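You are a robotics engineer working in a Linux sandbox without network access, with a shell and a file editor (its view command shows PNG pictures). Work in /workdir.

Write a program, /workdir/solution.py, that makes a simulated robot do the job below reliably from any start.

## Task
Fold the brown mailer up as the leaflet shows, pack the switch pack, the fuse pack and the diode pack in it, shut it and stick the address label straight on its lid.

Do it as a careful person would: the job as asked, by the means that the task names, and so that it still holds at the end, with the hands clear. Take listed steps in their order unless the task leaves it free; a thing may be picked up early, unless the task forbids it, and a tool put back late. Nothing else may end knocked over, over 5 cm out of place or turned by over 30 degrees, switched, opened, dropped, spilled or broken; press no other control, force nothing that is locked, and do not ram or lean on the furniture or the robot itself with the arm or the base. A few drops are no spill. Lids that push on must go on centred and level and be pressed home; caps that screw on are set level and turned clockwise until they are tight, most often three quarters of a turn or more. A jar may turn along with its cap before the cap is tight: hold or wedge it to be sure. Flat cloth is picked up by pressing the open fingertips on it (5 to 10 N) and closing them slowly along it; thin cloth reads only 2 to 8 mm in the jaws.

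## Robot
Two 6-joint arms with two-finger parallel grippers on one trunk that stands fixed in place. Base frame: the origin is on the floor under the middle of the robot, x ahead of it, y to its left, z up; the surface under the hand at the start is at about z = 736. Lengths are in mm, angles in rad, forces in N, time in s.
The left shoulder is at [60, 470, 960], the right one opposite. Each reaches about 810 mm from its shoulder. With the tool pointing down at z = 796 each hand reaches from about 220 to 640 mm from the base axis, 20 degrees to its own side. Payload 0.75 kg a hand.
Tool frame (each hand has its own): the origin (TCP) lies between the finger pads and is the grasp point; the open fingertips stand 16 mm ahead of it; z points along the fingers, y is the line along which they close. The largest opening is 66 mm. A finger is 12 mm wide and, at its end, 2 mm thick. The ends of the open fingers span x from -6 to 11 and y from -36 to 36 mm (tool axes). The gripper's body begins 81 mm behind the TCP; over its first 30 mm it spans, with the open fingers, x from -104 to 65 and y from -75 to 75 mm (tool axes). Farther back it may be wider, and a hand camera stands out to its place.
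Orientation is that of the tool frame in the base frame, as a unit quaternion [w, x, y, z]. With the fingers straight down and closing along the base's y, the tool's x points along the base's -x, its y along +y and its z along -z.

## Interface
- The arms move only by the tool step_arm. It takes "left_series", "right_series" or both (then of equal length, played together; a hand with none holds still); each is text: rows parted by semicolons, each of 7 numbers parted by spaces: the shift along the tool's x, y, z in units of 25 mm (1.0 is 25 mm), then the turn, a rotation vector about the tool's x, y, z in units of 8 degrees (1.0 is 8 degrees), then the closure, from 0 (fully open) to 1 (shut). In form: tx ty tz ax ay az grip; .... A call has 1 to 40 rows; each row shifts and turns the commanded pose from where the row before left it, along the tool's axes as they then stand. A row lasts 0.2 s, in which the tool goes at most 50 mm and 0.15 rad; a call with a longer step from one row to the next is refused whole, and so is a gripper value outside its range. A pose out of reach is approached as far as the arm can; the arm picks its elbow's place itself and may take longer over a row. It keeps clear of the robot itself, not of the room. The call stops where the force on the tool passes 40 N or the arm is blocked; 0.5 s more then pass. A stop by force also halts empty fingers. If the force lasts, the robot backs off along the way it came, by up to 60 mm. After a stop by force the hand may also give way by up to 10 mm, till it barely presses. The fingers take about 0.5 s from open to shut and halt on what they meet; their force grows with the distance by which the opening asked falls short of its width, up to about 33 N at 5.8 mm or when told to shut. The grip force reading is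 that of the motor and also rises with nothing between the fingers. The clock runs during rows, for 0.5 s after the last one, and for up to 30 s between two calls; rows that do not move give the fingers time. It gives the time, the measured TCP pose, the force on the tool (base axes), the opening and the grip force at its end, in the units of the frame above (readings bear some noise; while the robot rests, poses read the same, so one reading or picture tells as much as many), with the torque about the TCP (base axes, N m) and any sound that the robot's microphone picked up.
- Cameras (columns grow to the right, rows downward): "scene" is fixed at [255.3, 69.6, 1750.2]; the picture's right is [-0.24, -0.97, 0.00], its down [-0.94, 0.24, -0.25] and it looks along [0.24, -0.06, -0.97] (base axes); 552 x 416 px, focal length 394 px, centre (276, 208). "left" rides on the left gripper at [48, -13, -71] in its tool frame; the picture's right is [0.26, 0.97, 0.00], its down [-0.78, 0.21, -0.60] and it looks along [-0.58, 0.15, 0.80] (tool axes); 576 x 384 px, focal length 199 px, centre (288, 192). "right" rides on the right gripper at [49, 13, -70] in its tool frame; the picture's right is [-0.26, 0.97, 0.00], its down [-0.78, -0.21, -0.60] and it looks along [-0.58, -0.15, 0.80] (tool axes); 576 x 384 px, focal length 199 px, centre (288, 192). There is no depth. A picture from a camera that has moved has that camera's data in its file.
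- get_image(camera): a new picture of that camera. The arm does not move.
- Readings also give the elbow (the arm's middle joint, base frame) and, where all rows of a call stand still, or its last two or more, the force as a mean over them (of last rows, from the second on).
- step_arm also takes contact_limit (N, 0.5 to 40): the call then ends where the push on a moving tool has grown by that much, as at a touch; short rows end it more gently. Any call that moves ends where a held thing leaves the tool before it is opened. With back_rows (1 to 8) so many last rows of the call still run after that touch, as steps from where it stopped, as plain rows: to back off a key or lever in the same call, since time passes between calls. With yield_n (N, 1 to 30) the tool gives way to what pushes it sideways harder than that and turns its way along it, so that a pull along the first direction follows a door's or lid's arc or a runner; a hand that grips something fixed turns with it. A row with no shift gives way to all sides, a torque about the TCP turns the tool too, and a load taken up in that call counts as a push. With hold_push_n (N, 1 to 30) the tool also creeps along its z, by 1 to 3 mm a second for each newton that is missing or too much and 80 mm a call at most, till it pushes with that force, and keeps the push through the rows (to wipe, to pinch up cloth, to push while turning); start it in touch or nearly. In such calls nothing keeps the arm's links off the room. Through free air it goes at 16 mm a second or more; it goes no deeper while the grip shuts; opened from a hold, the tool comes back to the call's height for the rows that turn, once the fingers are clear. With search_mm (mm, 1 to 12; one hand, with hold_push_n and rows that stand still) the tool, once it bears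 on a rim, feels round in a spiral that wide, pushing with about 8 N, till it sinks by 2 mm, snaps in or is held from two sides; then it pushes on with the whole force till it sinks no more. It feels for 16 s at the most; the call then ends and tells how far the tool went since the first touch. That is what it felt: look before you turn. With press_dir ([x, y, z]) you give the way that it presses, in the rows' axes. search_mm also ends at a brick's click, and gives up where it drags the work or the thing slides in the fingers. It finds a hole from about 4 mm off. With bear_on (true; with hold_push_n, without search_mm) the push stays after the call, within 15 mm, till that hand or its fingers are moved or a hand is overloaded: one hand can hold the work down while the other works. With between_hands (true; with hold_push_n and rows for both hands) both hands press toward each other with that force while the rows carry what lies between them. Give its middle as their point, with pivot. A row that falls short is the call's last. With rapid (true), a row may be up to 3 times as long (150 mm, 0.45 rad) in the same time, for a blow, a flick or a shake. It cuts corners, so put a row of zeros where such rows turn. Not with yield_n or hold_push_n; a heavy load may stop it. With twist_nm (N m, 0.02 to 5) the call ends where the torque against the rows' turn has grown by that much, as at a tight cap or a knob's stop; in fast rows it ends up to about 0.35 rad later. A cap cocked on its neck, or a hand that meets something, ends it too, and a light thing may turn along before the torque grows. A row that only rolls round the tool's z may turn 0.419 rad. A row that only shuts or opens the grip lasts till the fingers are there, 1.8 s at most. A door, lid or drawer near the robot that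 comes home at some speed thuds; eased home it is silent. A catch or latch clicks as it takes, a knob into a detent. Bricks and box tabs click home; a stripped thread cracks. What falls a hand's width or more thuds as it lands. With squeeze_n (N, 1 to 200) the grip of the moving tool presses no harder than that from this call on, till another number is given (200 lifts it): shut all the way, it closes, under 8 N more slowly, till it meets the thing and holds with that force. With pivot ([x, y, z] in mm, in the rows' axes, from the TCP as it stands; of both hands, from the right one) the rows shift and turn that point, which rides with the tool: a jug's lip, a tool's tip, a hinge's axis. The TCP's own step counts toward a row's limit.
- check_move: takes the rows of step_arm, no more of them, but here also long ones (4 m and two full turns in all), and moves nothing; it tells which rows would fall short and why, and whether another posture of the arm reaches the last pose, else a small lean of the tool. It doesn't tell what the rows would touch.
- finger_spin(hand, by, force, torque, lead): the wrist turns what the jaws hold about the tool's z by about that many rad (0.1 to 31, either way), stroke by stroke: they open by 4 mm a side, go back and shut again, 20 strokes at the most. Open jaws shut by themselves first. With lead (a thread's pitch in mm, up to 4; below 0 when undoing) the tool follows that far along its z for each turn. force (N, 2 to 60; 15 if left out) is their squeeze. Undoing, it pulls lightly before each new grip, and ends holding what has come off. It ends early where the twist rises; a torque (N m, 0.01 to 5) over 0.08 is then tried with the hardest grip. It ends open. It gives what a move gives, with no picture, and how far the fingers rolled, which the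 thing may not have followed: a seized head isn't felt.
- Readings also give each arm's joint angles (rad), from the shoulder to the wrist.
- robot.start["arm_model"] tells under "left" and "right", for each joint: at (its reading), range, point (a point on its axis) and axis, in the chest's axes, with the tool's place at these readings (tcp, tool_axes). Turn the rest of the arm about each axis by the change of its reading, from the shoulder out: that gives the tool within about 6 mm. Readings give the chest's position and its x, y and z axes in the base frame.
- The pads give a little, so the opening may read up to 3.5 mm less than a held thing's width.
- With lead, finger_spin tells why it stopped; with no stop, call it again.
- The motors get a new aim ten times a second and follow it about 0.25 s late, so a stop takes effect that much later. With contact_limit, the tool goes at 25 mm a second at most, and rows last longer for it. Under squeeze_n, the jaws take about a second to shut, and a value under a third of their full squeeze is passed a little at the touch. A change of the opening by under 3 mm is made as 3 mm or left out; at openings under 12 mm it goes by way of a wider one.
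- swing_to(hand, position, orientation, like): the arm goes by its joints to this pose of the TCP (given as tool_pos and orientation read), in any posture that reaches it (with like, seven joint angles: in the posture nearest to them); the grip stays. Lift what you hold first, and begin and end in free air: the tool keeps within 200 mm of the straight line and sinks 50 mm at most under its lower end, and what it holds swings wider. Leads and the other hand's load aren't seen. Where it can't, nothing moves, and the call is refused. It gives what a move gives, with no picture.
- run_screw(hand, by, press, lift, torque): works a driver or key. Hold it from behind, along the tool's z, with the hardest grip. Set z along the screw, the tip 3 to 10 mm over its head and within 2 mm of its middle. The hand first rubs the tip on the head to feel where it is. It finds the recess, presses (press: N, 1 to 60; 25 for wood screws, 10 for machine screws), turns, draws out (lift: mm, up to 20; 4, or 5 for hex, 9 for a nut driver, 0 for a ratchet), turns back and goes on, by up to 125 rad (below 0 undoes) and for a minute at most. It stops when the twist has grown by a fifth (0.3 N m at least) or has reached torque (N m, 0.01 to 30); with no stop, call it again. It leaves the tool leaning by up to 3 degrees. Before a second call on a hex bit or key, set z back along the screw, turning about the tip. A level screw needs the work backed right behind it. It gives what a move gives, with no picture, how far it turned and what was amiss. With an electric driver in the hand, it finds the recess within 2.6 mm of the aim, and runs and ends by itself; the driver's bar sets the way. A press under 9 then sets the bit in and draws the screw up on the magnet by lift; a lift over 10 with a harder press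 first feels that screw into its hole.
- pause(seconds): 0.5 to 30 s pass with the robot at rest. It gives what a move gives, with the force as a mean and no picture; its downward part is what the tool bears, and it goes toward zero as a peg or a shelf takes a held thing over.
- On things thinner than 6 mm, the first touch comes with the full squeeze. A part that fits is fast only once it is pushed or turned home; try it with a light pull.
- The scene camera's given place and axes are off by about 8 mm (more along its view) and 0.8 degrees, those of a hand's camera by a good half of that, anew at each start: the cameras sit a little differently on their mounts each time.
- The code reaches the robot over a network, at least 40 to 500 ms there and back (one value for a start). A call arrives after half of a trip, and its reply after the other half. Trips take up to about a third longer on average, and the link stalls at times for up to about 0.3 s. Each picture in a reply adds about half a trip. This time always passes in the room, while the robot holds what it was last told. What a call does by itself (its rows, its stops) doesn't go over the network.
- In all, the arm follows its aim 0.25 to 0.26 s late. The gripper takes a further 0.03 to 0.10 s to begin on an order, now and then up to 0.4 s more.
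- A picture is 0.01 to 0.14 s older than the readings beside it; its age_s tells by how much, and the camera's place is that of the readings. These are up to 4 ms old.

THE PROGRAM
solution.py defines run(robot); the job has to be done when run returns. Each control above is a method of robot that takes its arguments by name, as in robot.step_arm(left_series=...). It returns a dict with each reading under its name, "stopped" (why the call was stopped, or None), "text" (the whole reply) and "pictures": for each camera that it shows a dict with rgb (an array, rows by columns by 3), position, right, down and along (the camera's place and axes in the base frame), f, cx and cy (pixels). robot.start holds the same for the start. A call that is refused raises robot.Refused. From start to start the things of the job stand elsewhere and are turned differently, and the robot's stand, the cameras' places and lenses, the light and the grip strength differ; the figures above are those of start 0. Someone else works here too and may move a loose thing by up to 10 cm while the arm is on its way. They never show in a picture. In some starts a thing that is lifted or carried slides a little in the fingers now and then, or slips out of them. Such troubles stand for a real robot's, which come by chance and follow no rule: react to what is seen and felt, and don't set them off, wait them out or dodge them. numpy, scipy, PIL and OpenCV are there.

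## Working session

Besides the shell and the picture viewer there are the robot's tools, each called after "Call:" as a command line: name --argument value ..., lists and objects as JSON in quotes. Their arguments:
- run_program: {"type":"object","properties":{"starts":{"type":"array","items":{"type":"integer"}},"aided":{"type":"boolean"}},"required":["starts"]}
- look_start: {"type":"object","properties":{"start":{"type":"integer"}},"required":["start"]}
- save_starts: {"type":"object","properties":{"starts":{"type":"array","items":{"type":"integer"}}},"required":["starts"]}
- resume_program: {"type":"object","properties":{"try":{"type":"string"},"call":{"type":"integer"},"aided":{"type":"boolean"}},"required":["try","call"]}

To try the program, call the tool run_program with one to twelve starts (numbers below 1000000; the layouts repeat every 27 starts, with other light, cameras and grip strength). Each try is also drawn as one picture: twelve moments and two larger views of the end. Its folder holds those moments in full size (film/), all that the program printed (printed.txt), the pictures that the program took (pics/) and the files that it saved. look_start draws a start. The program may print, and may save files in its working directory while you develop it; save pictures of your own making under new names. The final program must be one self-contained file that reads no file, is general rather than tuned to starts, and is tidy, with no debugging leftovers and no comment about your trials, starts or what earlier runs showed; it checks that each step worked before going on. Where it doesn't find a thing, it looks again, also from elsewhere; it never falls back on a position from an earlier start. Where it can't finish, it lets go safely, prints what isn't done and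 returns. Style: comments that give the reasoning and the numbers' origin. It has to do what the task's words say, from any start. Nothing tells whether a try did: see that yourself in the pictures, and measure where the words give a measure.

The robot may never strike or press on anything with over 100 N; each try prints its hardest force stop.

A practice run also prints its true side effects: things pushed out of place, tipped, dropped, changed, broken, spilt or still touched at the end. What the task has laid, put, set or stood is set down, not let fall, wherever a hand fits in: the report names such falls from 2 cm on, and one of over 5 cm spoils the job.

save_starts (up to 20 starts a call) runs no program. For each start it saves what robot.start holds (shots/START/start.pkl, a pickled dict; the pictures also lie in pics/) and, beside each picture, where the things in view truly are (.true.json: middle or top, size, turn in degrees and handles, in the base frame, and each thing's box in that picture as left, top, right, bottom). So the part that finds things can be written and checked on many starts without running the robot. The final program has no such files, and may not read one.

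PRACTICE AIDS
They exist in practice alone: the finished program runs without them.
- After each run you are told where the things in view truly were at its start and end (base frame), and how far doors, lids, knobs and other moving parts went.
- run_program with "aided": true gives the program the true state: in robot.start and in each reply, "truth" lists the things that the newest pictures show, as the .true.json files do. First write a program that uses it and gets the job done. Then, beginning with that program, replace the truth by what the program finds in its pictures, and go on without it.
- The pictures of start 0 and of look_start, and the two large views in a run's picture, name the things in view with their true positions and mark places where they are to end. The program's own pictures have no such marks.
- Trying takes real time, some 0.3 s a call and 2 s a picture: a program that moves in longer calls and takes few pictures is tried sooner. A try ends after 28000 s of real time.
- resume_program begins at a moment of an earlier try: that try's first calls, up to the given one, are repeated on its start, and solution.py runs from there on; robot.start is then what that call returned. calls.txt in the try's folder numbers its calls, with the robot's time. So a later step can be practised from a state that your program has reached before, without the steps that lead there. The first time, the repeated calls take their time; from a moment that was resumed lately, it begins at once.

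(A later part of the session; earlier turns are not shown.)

View /workdir/v/s.png

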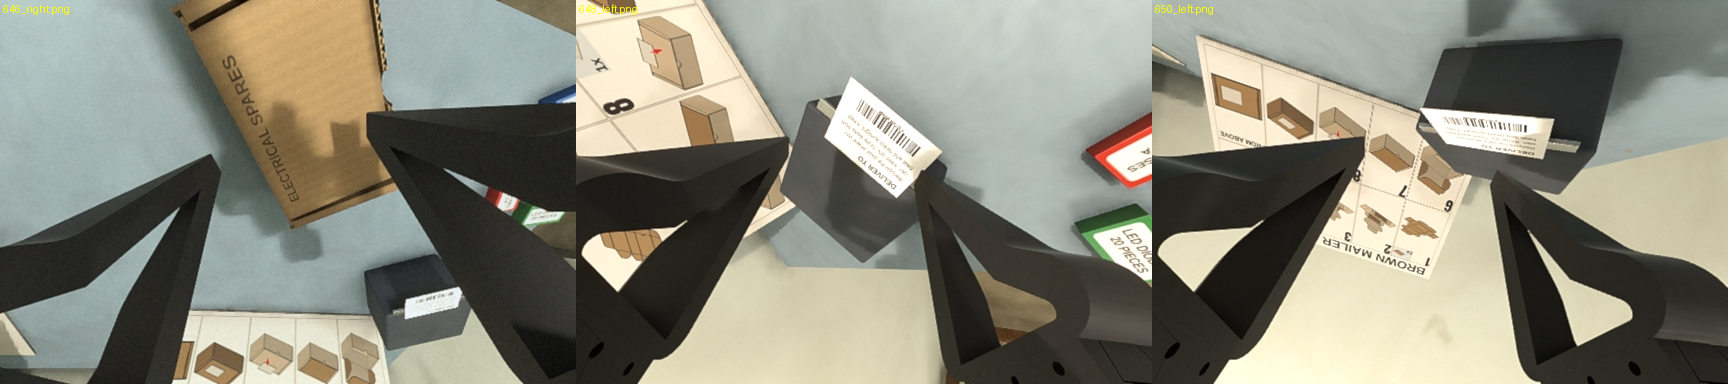

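```bash
cd /workdir && cat > /tmp/e.py <<'EOF'
import sys,re; sys.path.insert(0,'/workdir/dev')
from ed import sub
sub('55',"""    Each of the variants gives other angles that some hinges may take meanwhile.\"\"\"

    def __init__(self, shape, ways, keys_for, variants=()):
        self.keys_for = keys_for
""","""    Each of the variants gives other angles that some hinges may take meanwhile.
    A stroke with an anchor is told in that frame, and does not move with the mailer.\"\"\"

    def __init__(self, shape, ways, keys_for, variants=(), anchor=None):
        self.keys_for, self.anchor = keys_for, anchor
""")
sub('58',"""Task = namedtuple('Task', 'strokes mismatch lift', defaults=(lambda a, b: 0, 0))""",
"""# lead is the arm that has to make the first stroke.  spared are balls in the room that the mailer must leave free.
Task = namedtuple('Task', 'strokes mismatch lift lead spared', defaults=(lambda a, b: 0, 0, None, np.zeros((0, 4))))""")
sub('58',"""    strain, before = np.zeros(len(way)), None
""","""    strain, before = np.zeros(len(way)), None
    balls = SPARSE if stroke.anchor is None else SPARSE[4:]  # to pick a thing up, the fingers have to come near it
""")
sub('58',"hand_balls(key.gap)[SPARSE]","hand_balls(key.gap)[balls]")
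sub('58',"""    return np.all([room.crowding(key.shape, stations) < 1 for key in task.strokes[0].keys[2::3]], 0)
""","""    keys, spared = task.strokes[0].keys, moved_balls(inverse(stations), task.spared)
    return np.all([(keys[0].shape.distance(spared[..., :3]) - spared[..., 3] > 20).all(1)]
                  + [room.crowding(key.shape, stations) < 1 for key in keys[2::3]], 0)
""")
sub('58',"""[station]) for order in (arms, arms[::-1])), key""","""[station]) for order in (arms, arms[::-1]) if task.lead is not order[1]), key""")
sub('58',"""(alone[:, 0] + alone[::-1, 1:].sum(1)).min(0)""","""(alone[:, 0] + alone[::-1, 1:].sum(1))[[task.lead is not arm for arm in self.arms[::-1]]].min(0)""")
sub('35',"""        self.restart()

    def set_errors""","""        self.laden = False
        self.restart()

    def set_errors""")
sub('dev/hooks.py',"a.habits=np.zeros((2,6));","a.habits=np.zeros((2,6)); a.laden=False;")
sub('60',"""        for order in itertools.permutations(goals):""","""        goals = {arm: (q, arm.gap if arm.laden else gap) for arm, (q, gap) in goals.items()}
        for order in itertools.permutations(goals):""")
sub('65',"        pose = self.mailer.pose\n","        pose = self.mailer.pose if part.stroke.anchor is None else part.stroke.anchor\n")
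sub('65',"""    def engage(self, task, later=(), together=0):
        \"\"\"Make ready for a task, sliding the mailer if need be to where it and later ones can be done.\"\"\"
""","""    def engage(self, task, later=(), together=0):
        \"\"\"Make ready for a task.  Gives the arms' parts.\"\"\"
        parts = self.arrange(task, later, together)
        if not self.approach(parts):
            raise Setback('the mailer has moved')
        return parts

    def arrange(self, task, later=(), together=0):
        \"\"\"Slide the mailer, if need be, to where the task and later ones can be done.\"\"\"
""")
sub('65',"""            if self.approach(parts):
                return parts
        raise""","""            return parts
        raise""")
sub('65',"""        costs = [[holding_costs""","""        holds = [hold for hold in holds if not any(arm.laden for arm in hold[2])]
        costs = [[holding_costs""")
sub('50',"""def disc(radius):""","""def spot_closely(view, name, guess, spread=25.0, turns=24):
    \"\"\"The same for a thing whose pose is roughly known; it need not lie level.\"\"\"
    score, view = 0.0, copy.copy(view)
    for spread, yaws, cell in ((spread, range(-turns, turns + 1, 4), 2.0), (3.0, np.arange(-4, 4.1, 0.5), 0.7)):
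        eye, view.pose = view.pose, inverse(guess) @ view.pose
        score, found = spot(view, name, np.zeros(3), spread, yaws, cell)
        guess, view.pose = guess @ found, eye
    return score, guess


def disc(radius):""")
open('src/75_packing.py','w').write('''# ---------------------------------------------------------------------------
# The packs and the label
# ---------------------------------------------------------------------------
# A grip is the tool's pose in the frame of a thing, which lies in the middle
# of its top.  Grips take the place of the axes in a stroke's ways.

# The packs end side by side, with their length along the box's y.  A finger is 23 mm thick at the
# height of the rim, so the outer two are set down short of their places and pushed apart afterwards.
PACK_PLACES = {'switch pack': -27.0, 'diode pack': 29.0, 'fuse pack': 2.0}
# Where the leaflet has the label, on the outside of the lid.
LABEL_PLACE = turn(X, 180, (0, 82, 0)) @ shift(18 * X)


def grips(spots, azimuths, elevations, rolls):
    ways = all_ways(spots, azimuths, elevations, rolls)
    return ways._replace(axes=placed(ways.axes, TIP, ways.spot), finger=np.where(ways.axes[:, 2, 1] > 0, -1, 1))


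def pack_grips():
    """Across the pack, leaning along it: in the box the hand has to lean away from the lid."""
    return grips([(x, 0, -10) for x in (-14, -7, 0, 7, 14)], [180], (67, 71, 75, 79, 83), [0])


def label_grips():
    """On the edge that overhangs the feeder.  At a lower slope than this the hand would meet the table."""
    ways = grips([(x, -14, 0) for x in (-26, 0, 26)], np.arange(-150, -29, 15), [13], (90, 270))
    return some(ways, abs(ways.spot[:, 0] + 34 * ways.axes[:, 0, 2]) < 13)


def taking(pose, table_z, ways, width, away):
    """Pick up a thing of this width and leave in this direction (in the thing's frame)."""
    anchor = shift(table_z * Z)
    pose = inverse(anchor) @ pose

    def keys_for(shape, ways):
        around = Key(pose @ ways.axes, width + 22, shape, speed=30)
        held = around._replace(gap=max(width - 8, 0), wait=1.4)
        clear = held._replace(tool=pose @ shift(away) @ ways.axes, wait=0.0)
        return [backed_off(around, 55, 5), backed_off(around, 18, 0), around, held, clear, backed_off(clear, 0, 40)]

    return Stroke(Mailer(shift(1e4 * X)), ways, keys_for, anchor=anchor)


def placing(shape, name, ways):
    """Set a pack down in the box.  The fingers open toward the middle, where there is more room."""
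    width, place = PACKS[name][1], lying(PACK_PLACES[name], 4, CARD + PACK_HEIGHT, 90)
    walls = ['front wall', *(f'{side} {part}' for side in SIDES for part in ('wall top', 'inner wall'))]

    def keys_for(shape, ways):
        down = Key(place @ ways.axes, width - 8, shape, walls[1:], 20, -4 * Z, 0.2)
        free = down._replace(tool=shift(-0.1 * PACK_PLACES[name] * X) @ down.tool, gap=width + 7, push=NO_PUSH, wait=0.8)
        return [backed_off(down, 45, 45), backed_off(down, 0, 22), down, free, backed_off(free, 0, 20)._replace(speed=40), backed_off(free, 45, 45)]

    return Stroke(shape, ways, keys_for)


def spreading(shape):
    """The shut fingers go down between the two outer packs and open until the third fits in."""
    width, place = PACKS['fuse pack'][1], lying(PACK_PLACES['fuse pack'], 4, CARD + PACK_HEIGHT, 90)

    def keys_for(shape, ways):
        down = Key(place @ ways.axes, 0, shape, speed=20)
        spread = [down._replace(gap=gap) for gap in np.linspace(12, width + 3, 5)]
        out = down._replace(gap=width - 8, wait=0.4)
        return [backed_off(down, 45, 45), backed_off(down, 0, 18), down, *spread, spread[-1]._replace(wait=0.6), out, backed_off(out, 45, 45)]

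    ways = pack_grips()
    return Stroke(shape, some(ways, ways.spot[:, 0] == 0), keys_for)


def laying(shape, grip):
    """Lay the label on the lid, far edge first, so steeply that the lower finger clears the box.  Then let go and slide
    that finger out.  Upside down the label is as straight, but it is better if it reads like the print on the lid."""
    def keys_for(shape, ways):
        place = shape.frame['lid'] @ LABEL_PLACE @ turn(Z, ways.follow)
        across = np.cross(Z, unit(ways.axes[0, :3, 2] * LEVEL))
        down = Key(place @ shift(4 * Z) @ turn(across, 14, ways.spot) @ ways.axes, 0, shape, NAMES, 12, wait=0.4)
        free = down._replace(tool=down.tool @ shift(-7 * np.outer(ways.finger, Y)), gap=14.0)
        out = free._replace(tool=shift(-30 * unit(free.tool[:, :3, 2] * LEVEL)) @ free.tool, wait=0.0)
        return [backed_off(down, 0, 50), backed_off(down, 0, 26), down, free, out, backed_off(out, 50, 20)]

    ways = some(grip, [0, 0])
    return Stroke(shape, ways._replace(follow=np.array([0, 180]), cost=np.array([0.0, 3.0])), keys_for)
''')
open('src/80_job.py','w').write('''# ---------------------------------------------------------------------------
# The job
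# ---------------------------------------------------------------------------

Pick = namedtuple('Pick', 'arm grip spared')


class Job(Handler):
    def taking(self, name, ways):
        if name == 'label':
            return taking(self.label, self.rig.table_z, ways, 0, 14 * Z - 12 * Y)
        return taking(self.packs[name], self.rig.table_z, ways, PACKS[name][1], 10 * Z)

    def picks(self, name, ways):
        """The arms and grips with which a thing can be picked up, the best first, and the room that they take."""
        stroke = self.taking(name, ways)
        costs = np.array([way_costs(self.room, arm, stroke, stroke.anchor[None])[0] for arm in self.rig.arms])
        for arm, way in zip(*np.unravel_index(cheapest(costs.ravel(), costs.size), costs.shape)):
            arm = self.rig.arms[arm]
            yield Pick(arm, some(stroke.ways, [way]), swept_balls(arm, stroke, way, stroke.anchor))
''')
EOF
python3 /tmp/e.py; python3 build.py dev/aid.py dev/x_see.py; cat > dev/t_pick.py <<'EOF'
import sys,os,gzip,pickle; sys.path[:0]=['/workdir','/workdir/dev']
from solution import *; import solution as S
def bench(f):
    st=pickle.load(gzip.open(f'/workdir/runs/{f}.gz' if '/' in f else f'/workdir/mock/{f}.gz')); os.environ['STATE']=f; os.chdir('/tmp')
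    class R: start=st['arms'][0]['reply']; Refused=KeyError
    return begin(R,Job)
if __name__=='__main__':
  tray=Mailer().bent({n:90 for n in NAMES if 'wall' in n or 'ear' in n}).bent({'front wall':89})
  for n in PACKS: w=placing(tray,n,pack_grips()).ways; print(n,[(int(s[0]),round(np.degrees(np.arcsin(-a[2,2]))),round(float(c),1)) for s,a,c in zip(w.spot,w.axes,w.cost)])
  print(spreading(tray).ways.cost)
  for s in range(27):
    b=bench(str(s)); o=[]
    for n in PACKS:
        w=placing(tray,n,pack_grips()).ways; t=''
        for yaw in (0,180):
            b.packs[n]=b.packs[n]@turn(Z,yaw); t+=''.join(sorted({p.arm.name[0] for p in b.picks(n,w)}))+'/'
        o.append(t)
    print(s,*o,ps(b.label),*[f'{p.arm.name[0]}{heading(-p.grip.axes[0,:3,2])+90:.0f}' for p in b.picks('label',label_grips())][:7])
EOF
python3 dev/t_pick.py
```

```text
switch pack [(-7, 79, 3.9), (0, 75, 3.6), (7, 67, 4.0), (7, 71, 3.3), (14, 67, 3.5)]
fuse pack [(-7, 79, 3.9), (0, 75, 3.6), (7, 67, 4.0), (7, 71, 3.3), (14, 67, 3.0)]
diode pack [(-7, 79, 3.9), (0, 75, 3.6), (7, 67, 4.0), (7, 71, 3.3), (14, 67, 3.4)]
[3.6]
0 l/l/ // // (674.0,129.0)/-113.0 l-30 l-30 l-15 l-15 l15 l30 l15
1 /l/ /lr/ /l/ (508.0,169.0)/-57.0 l-45 l-15 l-30 l-30 l-45 l-15 l-60
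2 l/l/ /l/ l/l/ (586.0,145.0)/-88.0 l-60 l-60 l-45 l-45 l15 l15
3 /l/ l/lr/ // (493.0,155.0)/-92.0 l-60 l-60 r45 r45 l-45 l-45 l15
4 l// // l/l/ (521.0,258.0)/-44.0 l-45 l-60 l-60 l-45 l15
5 l/l/ /l/ l/l/ (577.0,152.0)/-78.0 l-60 l-60 l-30 l-30
6 lr/l/ l// /lr/ (504.0,43.0)/-66.0 r60 r60 r0 r45 r45 r0 r15
7 /lr/ /l/ l// (576.0,47.0)/-91.0 r30 r30 r60 r60 l-60 l0 r15
8 /l/ lr/l/ l/l/ (541.0,6.0)/-60.0 r60 r45 r45 r-15 r-15 r60 r30
9 l/l/ // lr/l/ (513.0,63.0)/-107.0 l-60 l-60 r45 r45 l-45 l-45 l15
10 /l/ // /l/ (605.0,203.0)/-117.0 l60 l-60 l60 l-45 l-45 l45 l45
11 l/l/ l// l/l/ (459.0,206.0)/-93.0 l-60 l-60 l-45 l45 l-45
12 l/l/ l/lr/ l/lr/ (517.0,79.0)/-92.0 l-60 l-60 l-15 r60 r60 l-15 r45
13 lr// l// r/l/ (568.0,156.0)/-104.0 l-60 l-60 l-45 l-45 l-30 l-30 l45
14 /l/ /l/ l/l/ (511.0,141.0)/-103.0 l45 l-60 l-60 l-45 l-45 r45 r45
15 /l/ l/l/ lr// (516.0,-33.0)/-67.0 r60 r60 r45 r45 r30 r0 r30
16 l/l/ l/l/ // (585.0,177.0)/-115.0 l-60 l-60 l60 l60 l45 l45 l30
17 l/lr/ l/l/ // (587.0,139.0)/-124.0 l-45 l-45 l-30 l-30 l60 l-15 l-15
18 l/l/ l/l/ l// (591.0,110.0)/-122.0 l-45 l-45 l-30 l-30 l45 l45 l30
19 // l/l/ l// (504.0,-7.0)/-110.0 r45 r45 l-45 l-45 l0 l0 r30
20 lr/r/ /lr/ l/l/ (498.0,-41.0)/-98.0 l-60 l-60 r30 r60 r30 r45 l-15
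21 lr// l/l/ /r/ (576.0,-11.0)/-114.0 l-45 l-45 r45 r45 l-30 l-30 l-60
22 /l/ /l/ l// (537.0,183.0)/-72.0 l-30 l-30 l-60 l-60 l15 l15 l0
23 l/l/ // lr// (527.0,185.0)/-72.0 l-30 l-15 l-30 l-15 l-60 l-60 l0
24 /l/ l/l/ // (557.0,95.0)/-71.0 l0 l-15 l-15 l0 r45 r45 r15
25 l/l/ l/lr/ r// (482.0,125.0)/-111.0 l-60 l-60 l-45 l-45 l-30 l-30 r60
26 /l/ l// l/l/ (459.0,171.0)/-86.0 l-60 l-60 l-30
```

```bash
cd /workdir && wc -l src/*.py dev/*.py | tail -80 && cat go.sh all.sh l.sh build.py
```

```text
    23 src/00_head.py
    99 src/10_geometry.py
   159 src/20_mailer.py
    92 src/30_kinematics.py
   227 src/35_arms.py
   192 src/40_vision.py
   157 src/50_room.py
   321 src/55_strokes.py
   196 src/58_planning.py
   178 src/60_bench.py
   164 src/65_handling.py
   125 src/70_folding.py
    83 src/75_packing.py
    20 src/80_job.py
    56 dev/aid.py
    80 dev/base.py
    21 dev/cal1.py
    27 dev/cal2.py
    17 dev/cal3.py
    34 dev/cal4.py
    18 dev/cal5.py
    20 dev/col.py
     4 dev/ed.py
    60 dev/hooks.py
    10 dev/lg.py
    31 dev/mkrooms.py
    28 dev/mock.py
   125 dev/mot.py
    53 dev/rect0.py
    49 dev/rect1.py
    12 dev/sheet.py
     9 dev/st.py
    22 dev/st2.py
     4 dev/st3.py
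    13 dev/st4.py
     4 dev/st5.py
    21 dev/t1.py
     5 dev/t10.py
    28 dev/t11.py
     9 dev/t12.py
    26 dev/t2.py
    32 dev/t3.py
    13 dev/t4.py
    13 dev/t5.py
    19 dev/t6.py
    12 dev/t7.py
    20 dev/t8.py
    12 dev/t9.py
    18 dev/t_pick.py
    20 dev/tr.py
    13 dev/tr2.py
    13 dev/tr3.py
    16 dev/tr4.py
    13 dev/util.py
     7 dev/ways.py
    14 dev/why.py
    12 dev/words.py
    13 dev/x_back.py
     7 dev/x_cal.py
    29 dev/x_creep.py
    30 dev/x_lag.py
     5 dev/x_lid.py
    19 dev/x_lock.py
     9 dev/x_park.py
    32 dev/x_pry.py
    44 dev/x_scoop.py
     9 dev/x_see.py
    56 dev/x_slow.py
  3322 total
#!/bin/bash
# go.sh tail state : build and dry-run
cd /workdir; [ -n "$2" ] && echo "${@:2}" > dev/resume.txt; python3 build.py dev/aid.py dev/$1.py && python3 dev/mock.py | tail -${N:-14} | cut -c1-200
#!/bin/bash
# all.sh tail [layouts]: mock over layouts
cd /workdir; python3 build.py dev/aid.py dev/$1.py || exit; L=${@:2}; [ -z "$L" ] && L=$(seq 0 26)
export OMP_NUM_THREADS=1 OPENBLAS_NUM_THREADS=1
echo $L | tr ' ' '\n' | xargs -P2 -I{} sh -c 'timeout 500 python3 dev/mock.py {} >/dev/null 2>&1'
for s in $L; do f=/tmp/mock/$s/log.txt; if grep -q DONE $f; then echo -n "$s:d$(grep -c drag $f)t$(grep -c tow $f)s$(grep -c SETB $f) "; else echo -n "$s:FAIL[$(tail -1 $f | cut -d" " -f3- | sed "s/SETBACK //;s/there is no place.*/place/;s/the arms find no hold.*/hold/" | cut -c1-150)] "; fi; done
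#!/bin/bash
N=${N:-200} W=${W:-230} ./lg.sh | grep -v -e ' step ' -e ' drag ' -e ' tow ' | sed 's/look ([^ ]* /look /' | grep -v '/0 $'
"""python3 build.py [devtail.py]: concatenates src/*.py into lib.py and, with a tail or 'final', solution.py"""
import glob,sys
text='\n\n'.join(open(f).read() for f in sorted(glob.glob('/workdir/src/*.py')))
open('/workdir/lib.py','w').write(text)
if len(sys.argv)>1:
    tail='' if sys.argv[1]=='final' else '\n\n'+open('/workdir/dev/hooks.py').read()+'\n\n'+''.join(open(f).read() for f in sys.argv[1:])
    compile(text+tail,'solution.py','exec'); open('/workdir/solution.py','w').write(text+tail)
```

```bash
cd /workdir && cat src/00_head.py src/10_geometry.py src/20_mailer.py
```

```text
"""Fold the brown mailer, pack it, shut it and label it.

Lengths are in mm and forces in N.  Joint angles are in rad, all other angles
in degrees.  A pose is a 4 x 4 matrix; most helpers also take stacks of them.
"""
import copy
import itertools
import re
from collections import namedtuple

import cv2
import numpy as np
from scipy import ndimage, optimize, sparse
from scipy.sparse.csgraph import dijkstra
from scipy.spatial.transform import Rotation


class Setback(Exception):
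    """A step went wrong in such a way that a new look and a new try may help."""


class GiveUp(Exception):
    """The job cannot be finished."""
# ---------------------------------------------------------------------------
# Geometry
# ---------------------------------------------------------------------------

X, Y, Z = np.eye(3)
LEVEL = np.array([1.0, 1.0, 0.0])


def norm(v):
    return np.linalg.norm(v, axis=-1)


def unit(v):
    v = np.asarray(v, float)
    return v / np.maximum(norm(v), 1e-12)[..., None]


def dot(a, b):
    return (np.asarray(a) * b).sum(-1)


def sind(angle):
    return np.sin(np.radians(angle))


def cosd(angle):
    return np.cos(np.radians(angle))


def wrap(angle, period=360.0):
    return (angle + period / 2) % period - period / 2


def pose_of(axes=np.eye(3), origin=np.zeros(3)):
    axes, origin = np.asarray(axes, float), np.asarray(origin, float)
    pose = np.zeros(np.broadcast_shapes(axes.shape[:-2], origin.shape[:-1]) + (4, 4))
    pose[..., :3, :3], pose[..., :3, 3], pose[..., 3, 3] = axes, origin, 1
    return pose


def shift(offset):
    return pose_of(origin=offset)


def rotate(pose, vector):
    return np.einsum('...ij,...j->...i', pose[..., :3, :3], np.asarray(vector, float))


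def apply(pose, point):
    return rotate(pose, point) + pose[..., :3, 3]


def inverse(pose):
    back = pose_of(np.swapaxes(pose[..., :3, :3], -1, -2))
    back[..., :3, 3] = -rotate(back, pose[..., :3, 3])
    return back


def turn(axis, angle, through=np.zeros(3)):
    """Rotation about a line."""
    k = np.cross(np.eye(3), axis)
    angle = np.asarray(angle, float)[..., None, None]
    pose = pose_of(np.eye(3) + sind(angle) * k + (1 - cosd(angle)) * (k @ k))
    pose[..., :3, 3] = through - rotate(pose, through)
    return pose


def nudge(twist):
    """The small motion given by a rotation vector (rad) and a shift."""
    return pose_of(Rotation.from_rotvec(twist[..., :3]).as_matrix(), twist[..., 3:])


def twist_of(pose):
    return np.concatenate([Rotation.from_matrix(pose[..., :3, :3]).as_rotvec(), pose[..., :3, 3]], -1)


def lying(x, y, z, yaw):
    """The pose of a thing that lies level."""
    return shift(np.stack(np.broadcast_arrays(x, y, z), -1)) @ turn(Z, yaw)


def heading(vector):
    return np.degrees(np.arctan2(vector[..., 1], vector[..., 0]))


def yaw_of(pose):
    return heading(pose[..., :3, 0])


def between(a, b, share, point=np.zeros(3)):
    """Poses from a to b in which the given point of the body goes straight."""
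    share = np.asarray(share, float)[:, None]
    axes = a @ nudge(share * twist_of(inverse(a) @ b))
    return placed(axes, point, (1 - share) * apply(a, point) + share * apply(b, point))


def placed(orientation, point, target):
    """The pose with this orientation that has the body's point at the target."""
    return pose_of(orientation[..., :3, :3], target - rotate(orientation, point))
# ---------------------------------------------------------------------------
# The mailer
# ---------------------------------------------------------------------------
# Its frame lies on the table under the middle of the bottom, with x along the
# long side and y toward the lid.  The outlines are the die-cut shape of the
# flat blank in that frame.  Hinges lie halfway up the card, and their angles
# count from flat (0) toward the finished box (90).

CARD = 3.0
MID = CARD / 2
SIDES, ENDS = {'right': 1, 'left': -1}, {'back': 1, 'front': -1}

def opposite(side):
    return 'left' if side == 'right' else 'right'


Panel = namedtuple('Panel', 'parent hinge outward outline')


def mirrored(half):
    return half + [(-x, y) for x, y in half[::-1] if x]


def die_cut():
    panels = {}

    def add(name, parent, hinge, outward, outline, flip=(1, 1)):
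        outline = np.array(outline, float) * flip
        if cv2.contourArea(outline.astype(np.float32), True) < 0:
            outline = outline[::-1]
        panels[name] = Panel(parent, np.r_[np.multiply(hinge, flip), MID],
                             np.r_[np.multiply(outward, flip), 0.0], outline)

    # The bottom's angle is how far the mailer is tipped up about its back edge.
    add('bottom', None, (0, 51.5), (0, -1), mirrored([(83.2, -51.5), (83.2, 51.5)]))
    add('front wall', 'bottom', (0, -51.5), (0, -1),
        mirrored([(0, -103.3), (7.5, -106.2), (11.3, -114.3), (80, -114.3), (80, -51.5)]))
    add('back wall', 'bottom', (0, 51.5), (0, 1), mirrored([(80, 51.5), (80, 114.5)]))
    add('lid', 'back wall', (0, 114.5), (0, 1), mirrored([(72.3, 114.5), (72.3, 213.8)]))
    add('tuck', 'lid', (0, 213.8), (0, 1),
        mirrored([(67.5, 213.8), (67.5, 251), (64.9, 261), (57.5, 268.3), (47.5, 271)]))
    for side, sx in SIDES.items():
        for end, sy in ENDS.items():
            add(f'{side} {end} ear', f'{end} wall', (80, 83), (1, 0),
                [(80, 54.8), (124.5, 54.8), (127.5, 58), (127.5, 96.5), (102.5, 111.2), (80, 112.5)], (sx, sy))
        add(f'{side} outer wall', 'bottom', (83.2, 0), (1, 0),
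            [(83.2, -53), (146.4, -53), (146.4, 53), (83.2, 53)], (sx, 1))
        add(f'{side} wall top', f'{side} outer wall', (146.4, 0), (1, 0),
            [(146.4, -49.5), (153, -49.5), (153, 49.5), (146.4, 49.5)], (sx, 1))
        add(f'{side} inner wall', f'{side} wall top', (153, 0), (1, 0),
            [(153, -49), (215, -46), (215, 46), (153, 49)], (sx, 1))
        add(f'{side} wing', 'lid', (72.3, 163), (1, 0),
            [(72.3, 116.9), (88, 121.3), (98, 127), (112.3, 140.6), (125.9, 159.4), (125.9, 188.9),
             (72.3, 208.3)], (sx, 1))
    return panels


PANELS = die_cut()
NAMES = list(PANELS)


def hinge_axis(name):
    return np.cross(PANELS[name].outward, Z)


def carried_by(name):
    """The panel and all that hang on it."""
    return [name] + [n for child in NAMES if PANELS[child].parent == name for n in carried_by(child)]


def edge_samples(spacing=4.0):
    """Points along every panel's outline: their panel, place and outward normal."""
    rows = []
    for index, panel in enumerate(PANELS.values()):
        for a, b in zip(panel.outline, np.roll(panel.outline, -1, 0)):
            count = int(norm(b - a) / spacing)
            along = unit(b - a)
            rows += [[index, *(a + (b - a) * (k + 1) / (count + 1)), MID, along[1], -along[0], 0]
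                     for k in range(count)]
    rows = np.array(rows)
    return rows[:, 0].astype(int), rows[:, 1:4], rows[:, 4:]


def panel_chart(scale=2, reach=280):
    """A function that tells which panel a point of the flat blank is on (-1: none)."""
    chart = np.zeros((2 * reach * scale,) * 2, np.uint8)
    for index, panel in enumerate(PANELS.values()):
        cv2.fillPoly(chart, [np.rint((panel.outline + reach) * scale).astype(np.int32)], index + 1)

    def lookup(points):
        cell = np.clip(np.rint((points[..., :2] + reach) * scale), 0, len(chart) - 1).astype(int)
        return chart[cell[..., 1], cell[..., 0]].astype(int) - 1
    return lookup


def hull_sides(outline):
    """The outward normals of a convex hull's sides, and a point on each."""
    hull = cv2.convexHull(outline.astype(np.float32))[:, 0]
    hull = np.c_[hull, np.zeros(len(hull))]
    return unit(np.cross(np.roll(hull, -1, 0) - hull, Z)), hull


EDGE_PANEL, EDGE_POINT, EDGE_NORMAL = edge_samples()
panel_at = panel_chart()
PANEL_SIDES = {name: hull_sides(panel.outline) for name, panel in PANELS.items()}


class Mailer:
    """Where the mailer lies and how far each of its hinges is bent."""

    def __init__(self, pose=np.eye(4), angles=None):
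        self.pose = pose
        self.angles = {**dict.fromkeys(NAMES, 0.0), **(angles or {})}
        self.frame = {None: pose}
        for name, panel in PANELS.items():
            self.frame[name] = self.frame[panel.parent] @ turn(hinge_axis(name), self.angles[name], panel.hinge)
        self.frames = np.array([self.frame[name] for name in NAMES])

    def at(self, pose):
        return Mailer(pose, self.angles)

    def bent(self, angles):
        return Mailer(self.pose, {**self.angles, **dict(angles)})

    def slope(self, name):
        """The sum of the hinges' angles from the bottom out to this panel."""
        return self.angles[name] + self.slope(PANELS[name].parent) if name else 0.0

    def locked(self, side):
        """Whether this side's wall is rolled in all the way."""
        return self.slope(f'{side} inner wall') > 255

    def corners(self, name):
        outline = PANELS[name].outline
        return apply(self.frame[name], np.c_[outline, np.full(len(outline), MID)])

    def cast(self, eye, points):
        """For rays from the eye through the points: the first panel hit (-1: none)
        and how far behind the point that is."""
        back = inverse(self.frames)
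        start = apply(back, eye)[:, None]
        ray = (points - eye) @ self.frames[:, :3, :3]
        share = (MID - start[..., 2]) / np.where(abs(ray[..., 2]) < 1e-9, 1e-9, ray[..., 2])
        hit = panel_at(start + share[..., None] * ray) == np.arange(len(NAMES))[:, None]
        share = np.where(hit & (share > 0), share, np.inf)
        first = share.min(0)
        return np.where(first < np.inf, share.argmin(0), -1), (first - 1) * norm(points - eye)

    def distance(self, points, names=NAMES):
        """From each point to the nearest of these panels; it comes out a little short off their corners."""
        flat = np.ascontiguousarray(points.reshape(-1, 3).T, np.float32)
        nearest = np.full(flat.shape[1], np.inf, np.float32)
        for name in names:
            normals, corners = PANEL_SIDES[name]
            normals = rotate(self.frame[name], np.vstack([Z, normals]))
            offsets = dot(normals, apply(self.frame[name], np.vstack([MID * Z, corners])))
            beyond = np.float32(normals) @ flat - np.float32(offsets)[:, None]
            nearest = np.minimum(nearest, np.maximum(abs(beyond[0]) - MID, 0) ** 2 + beyond[1:].max(0, initial=0) ** 2)
        return np.sqrt(nearest).reshape(points.shape[:-1])
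```

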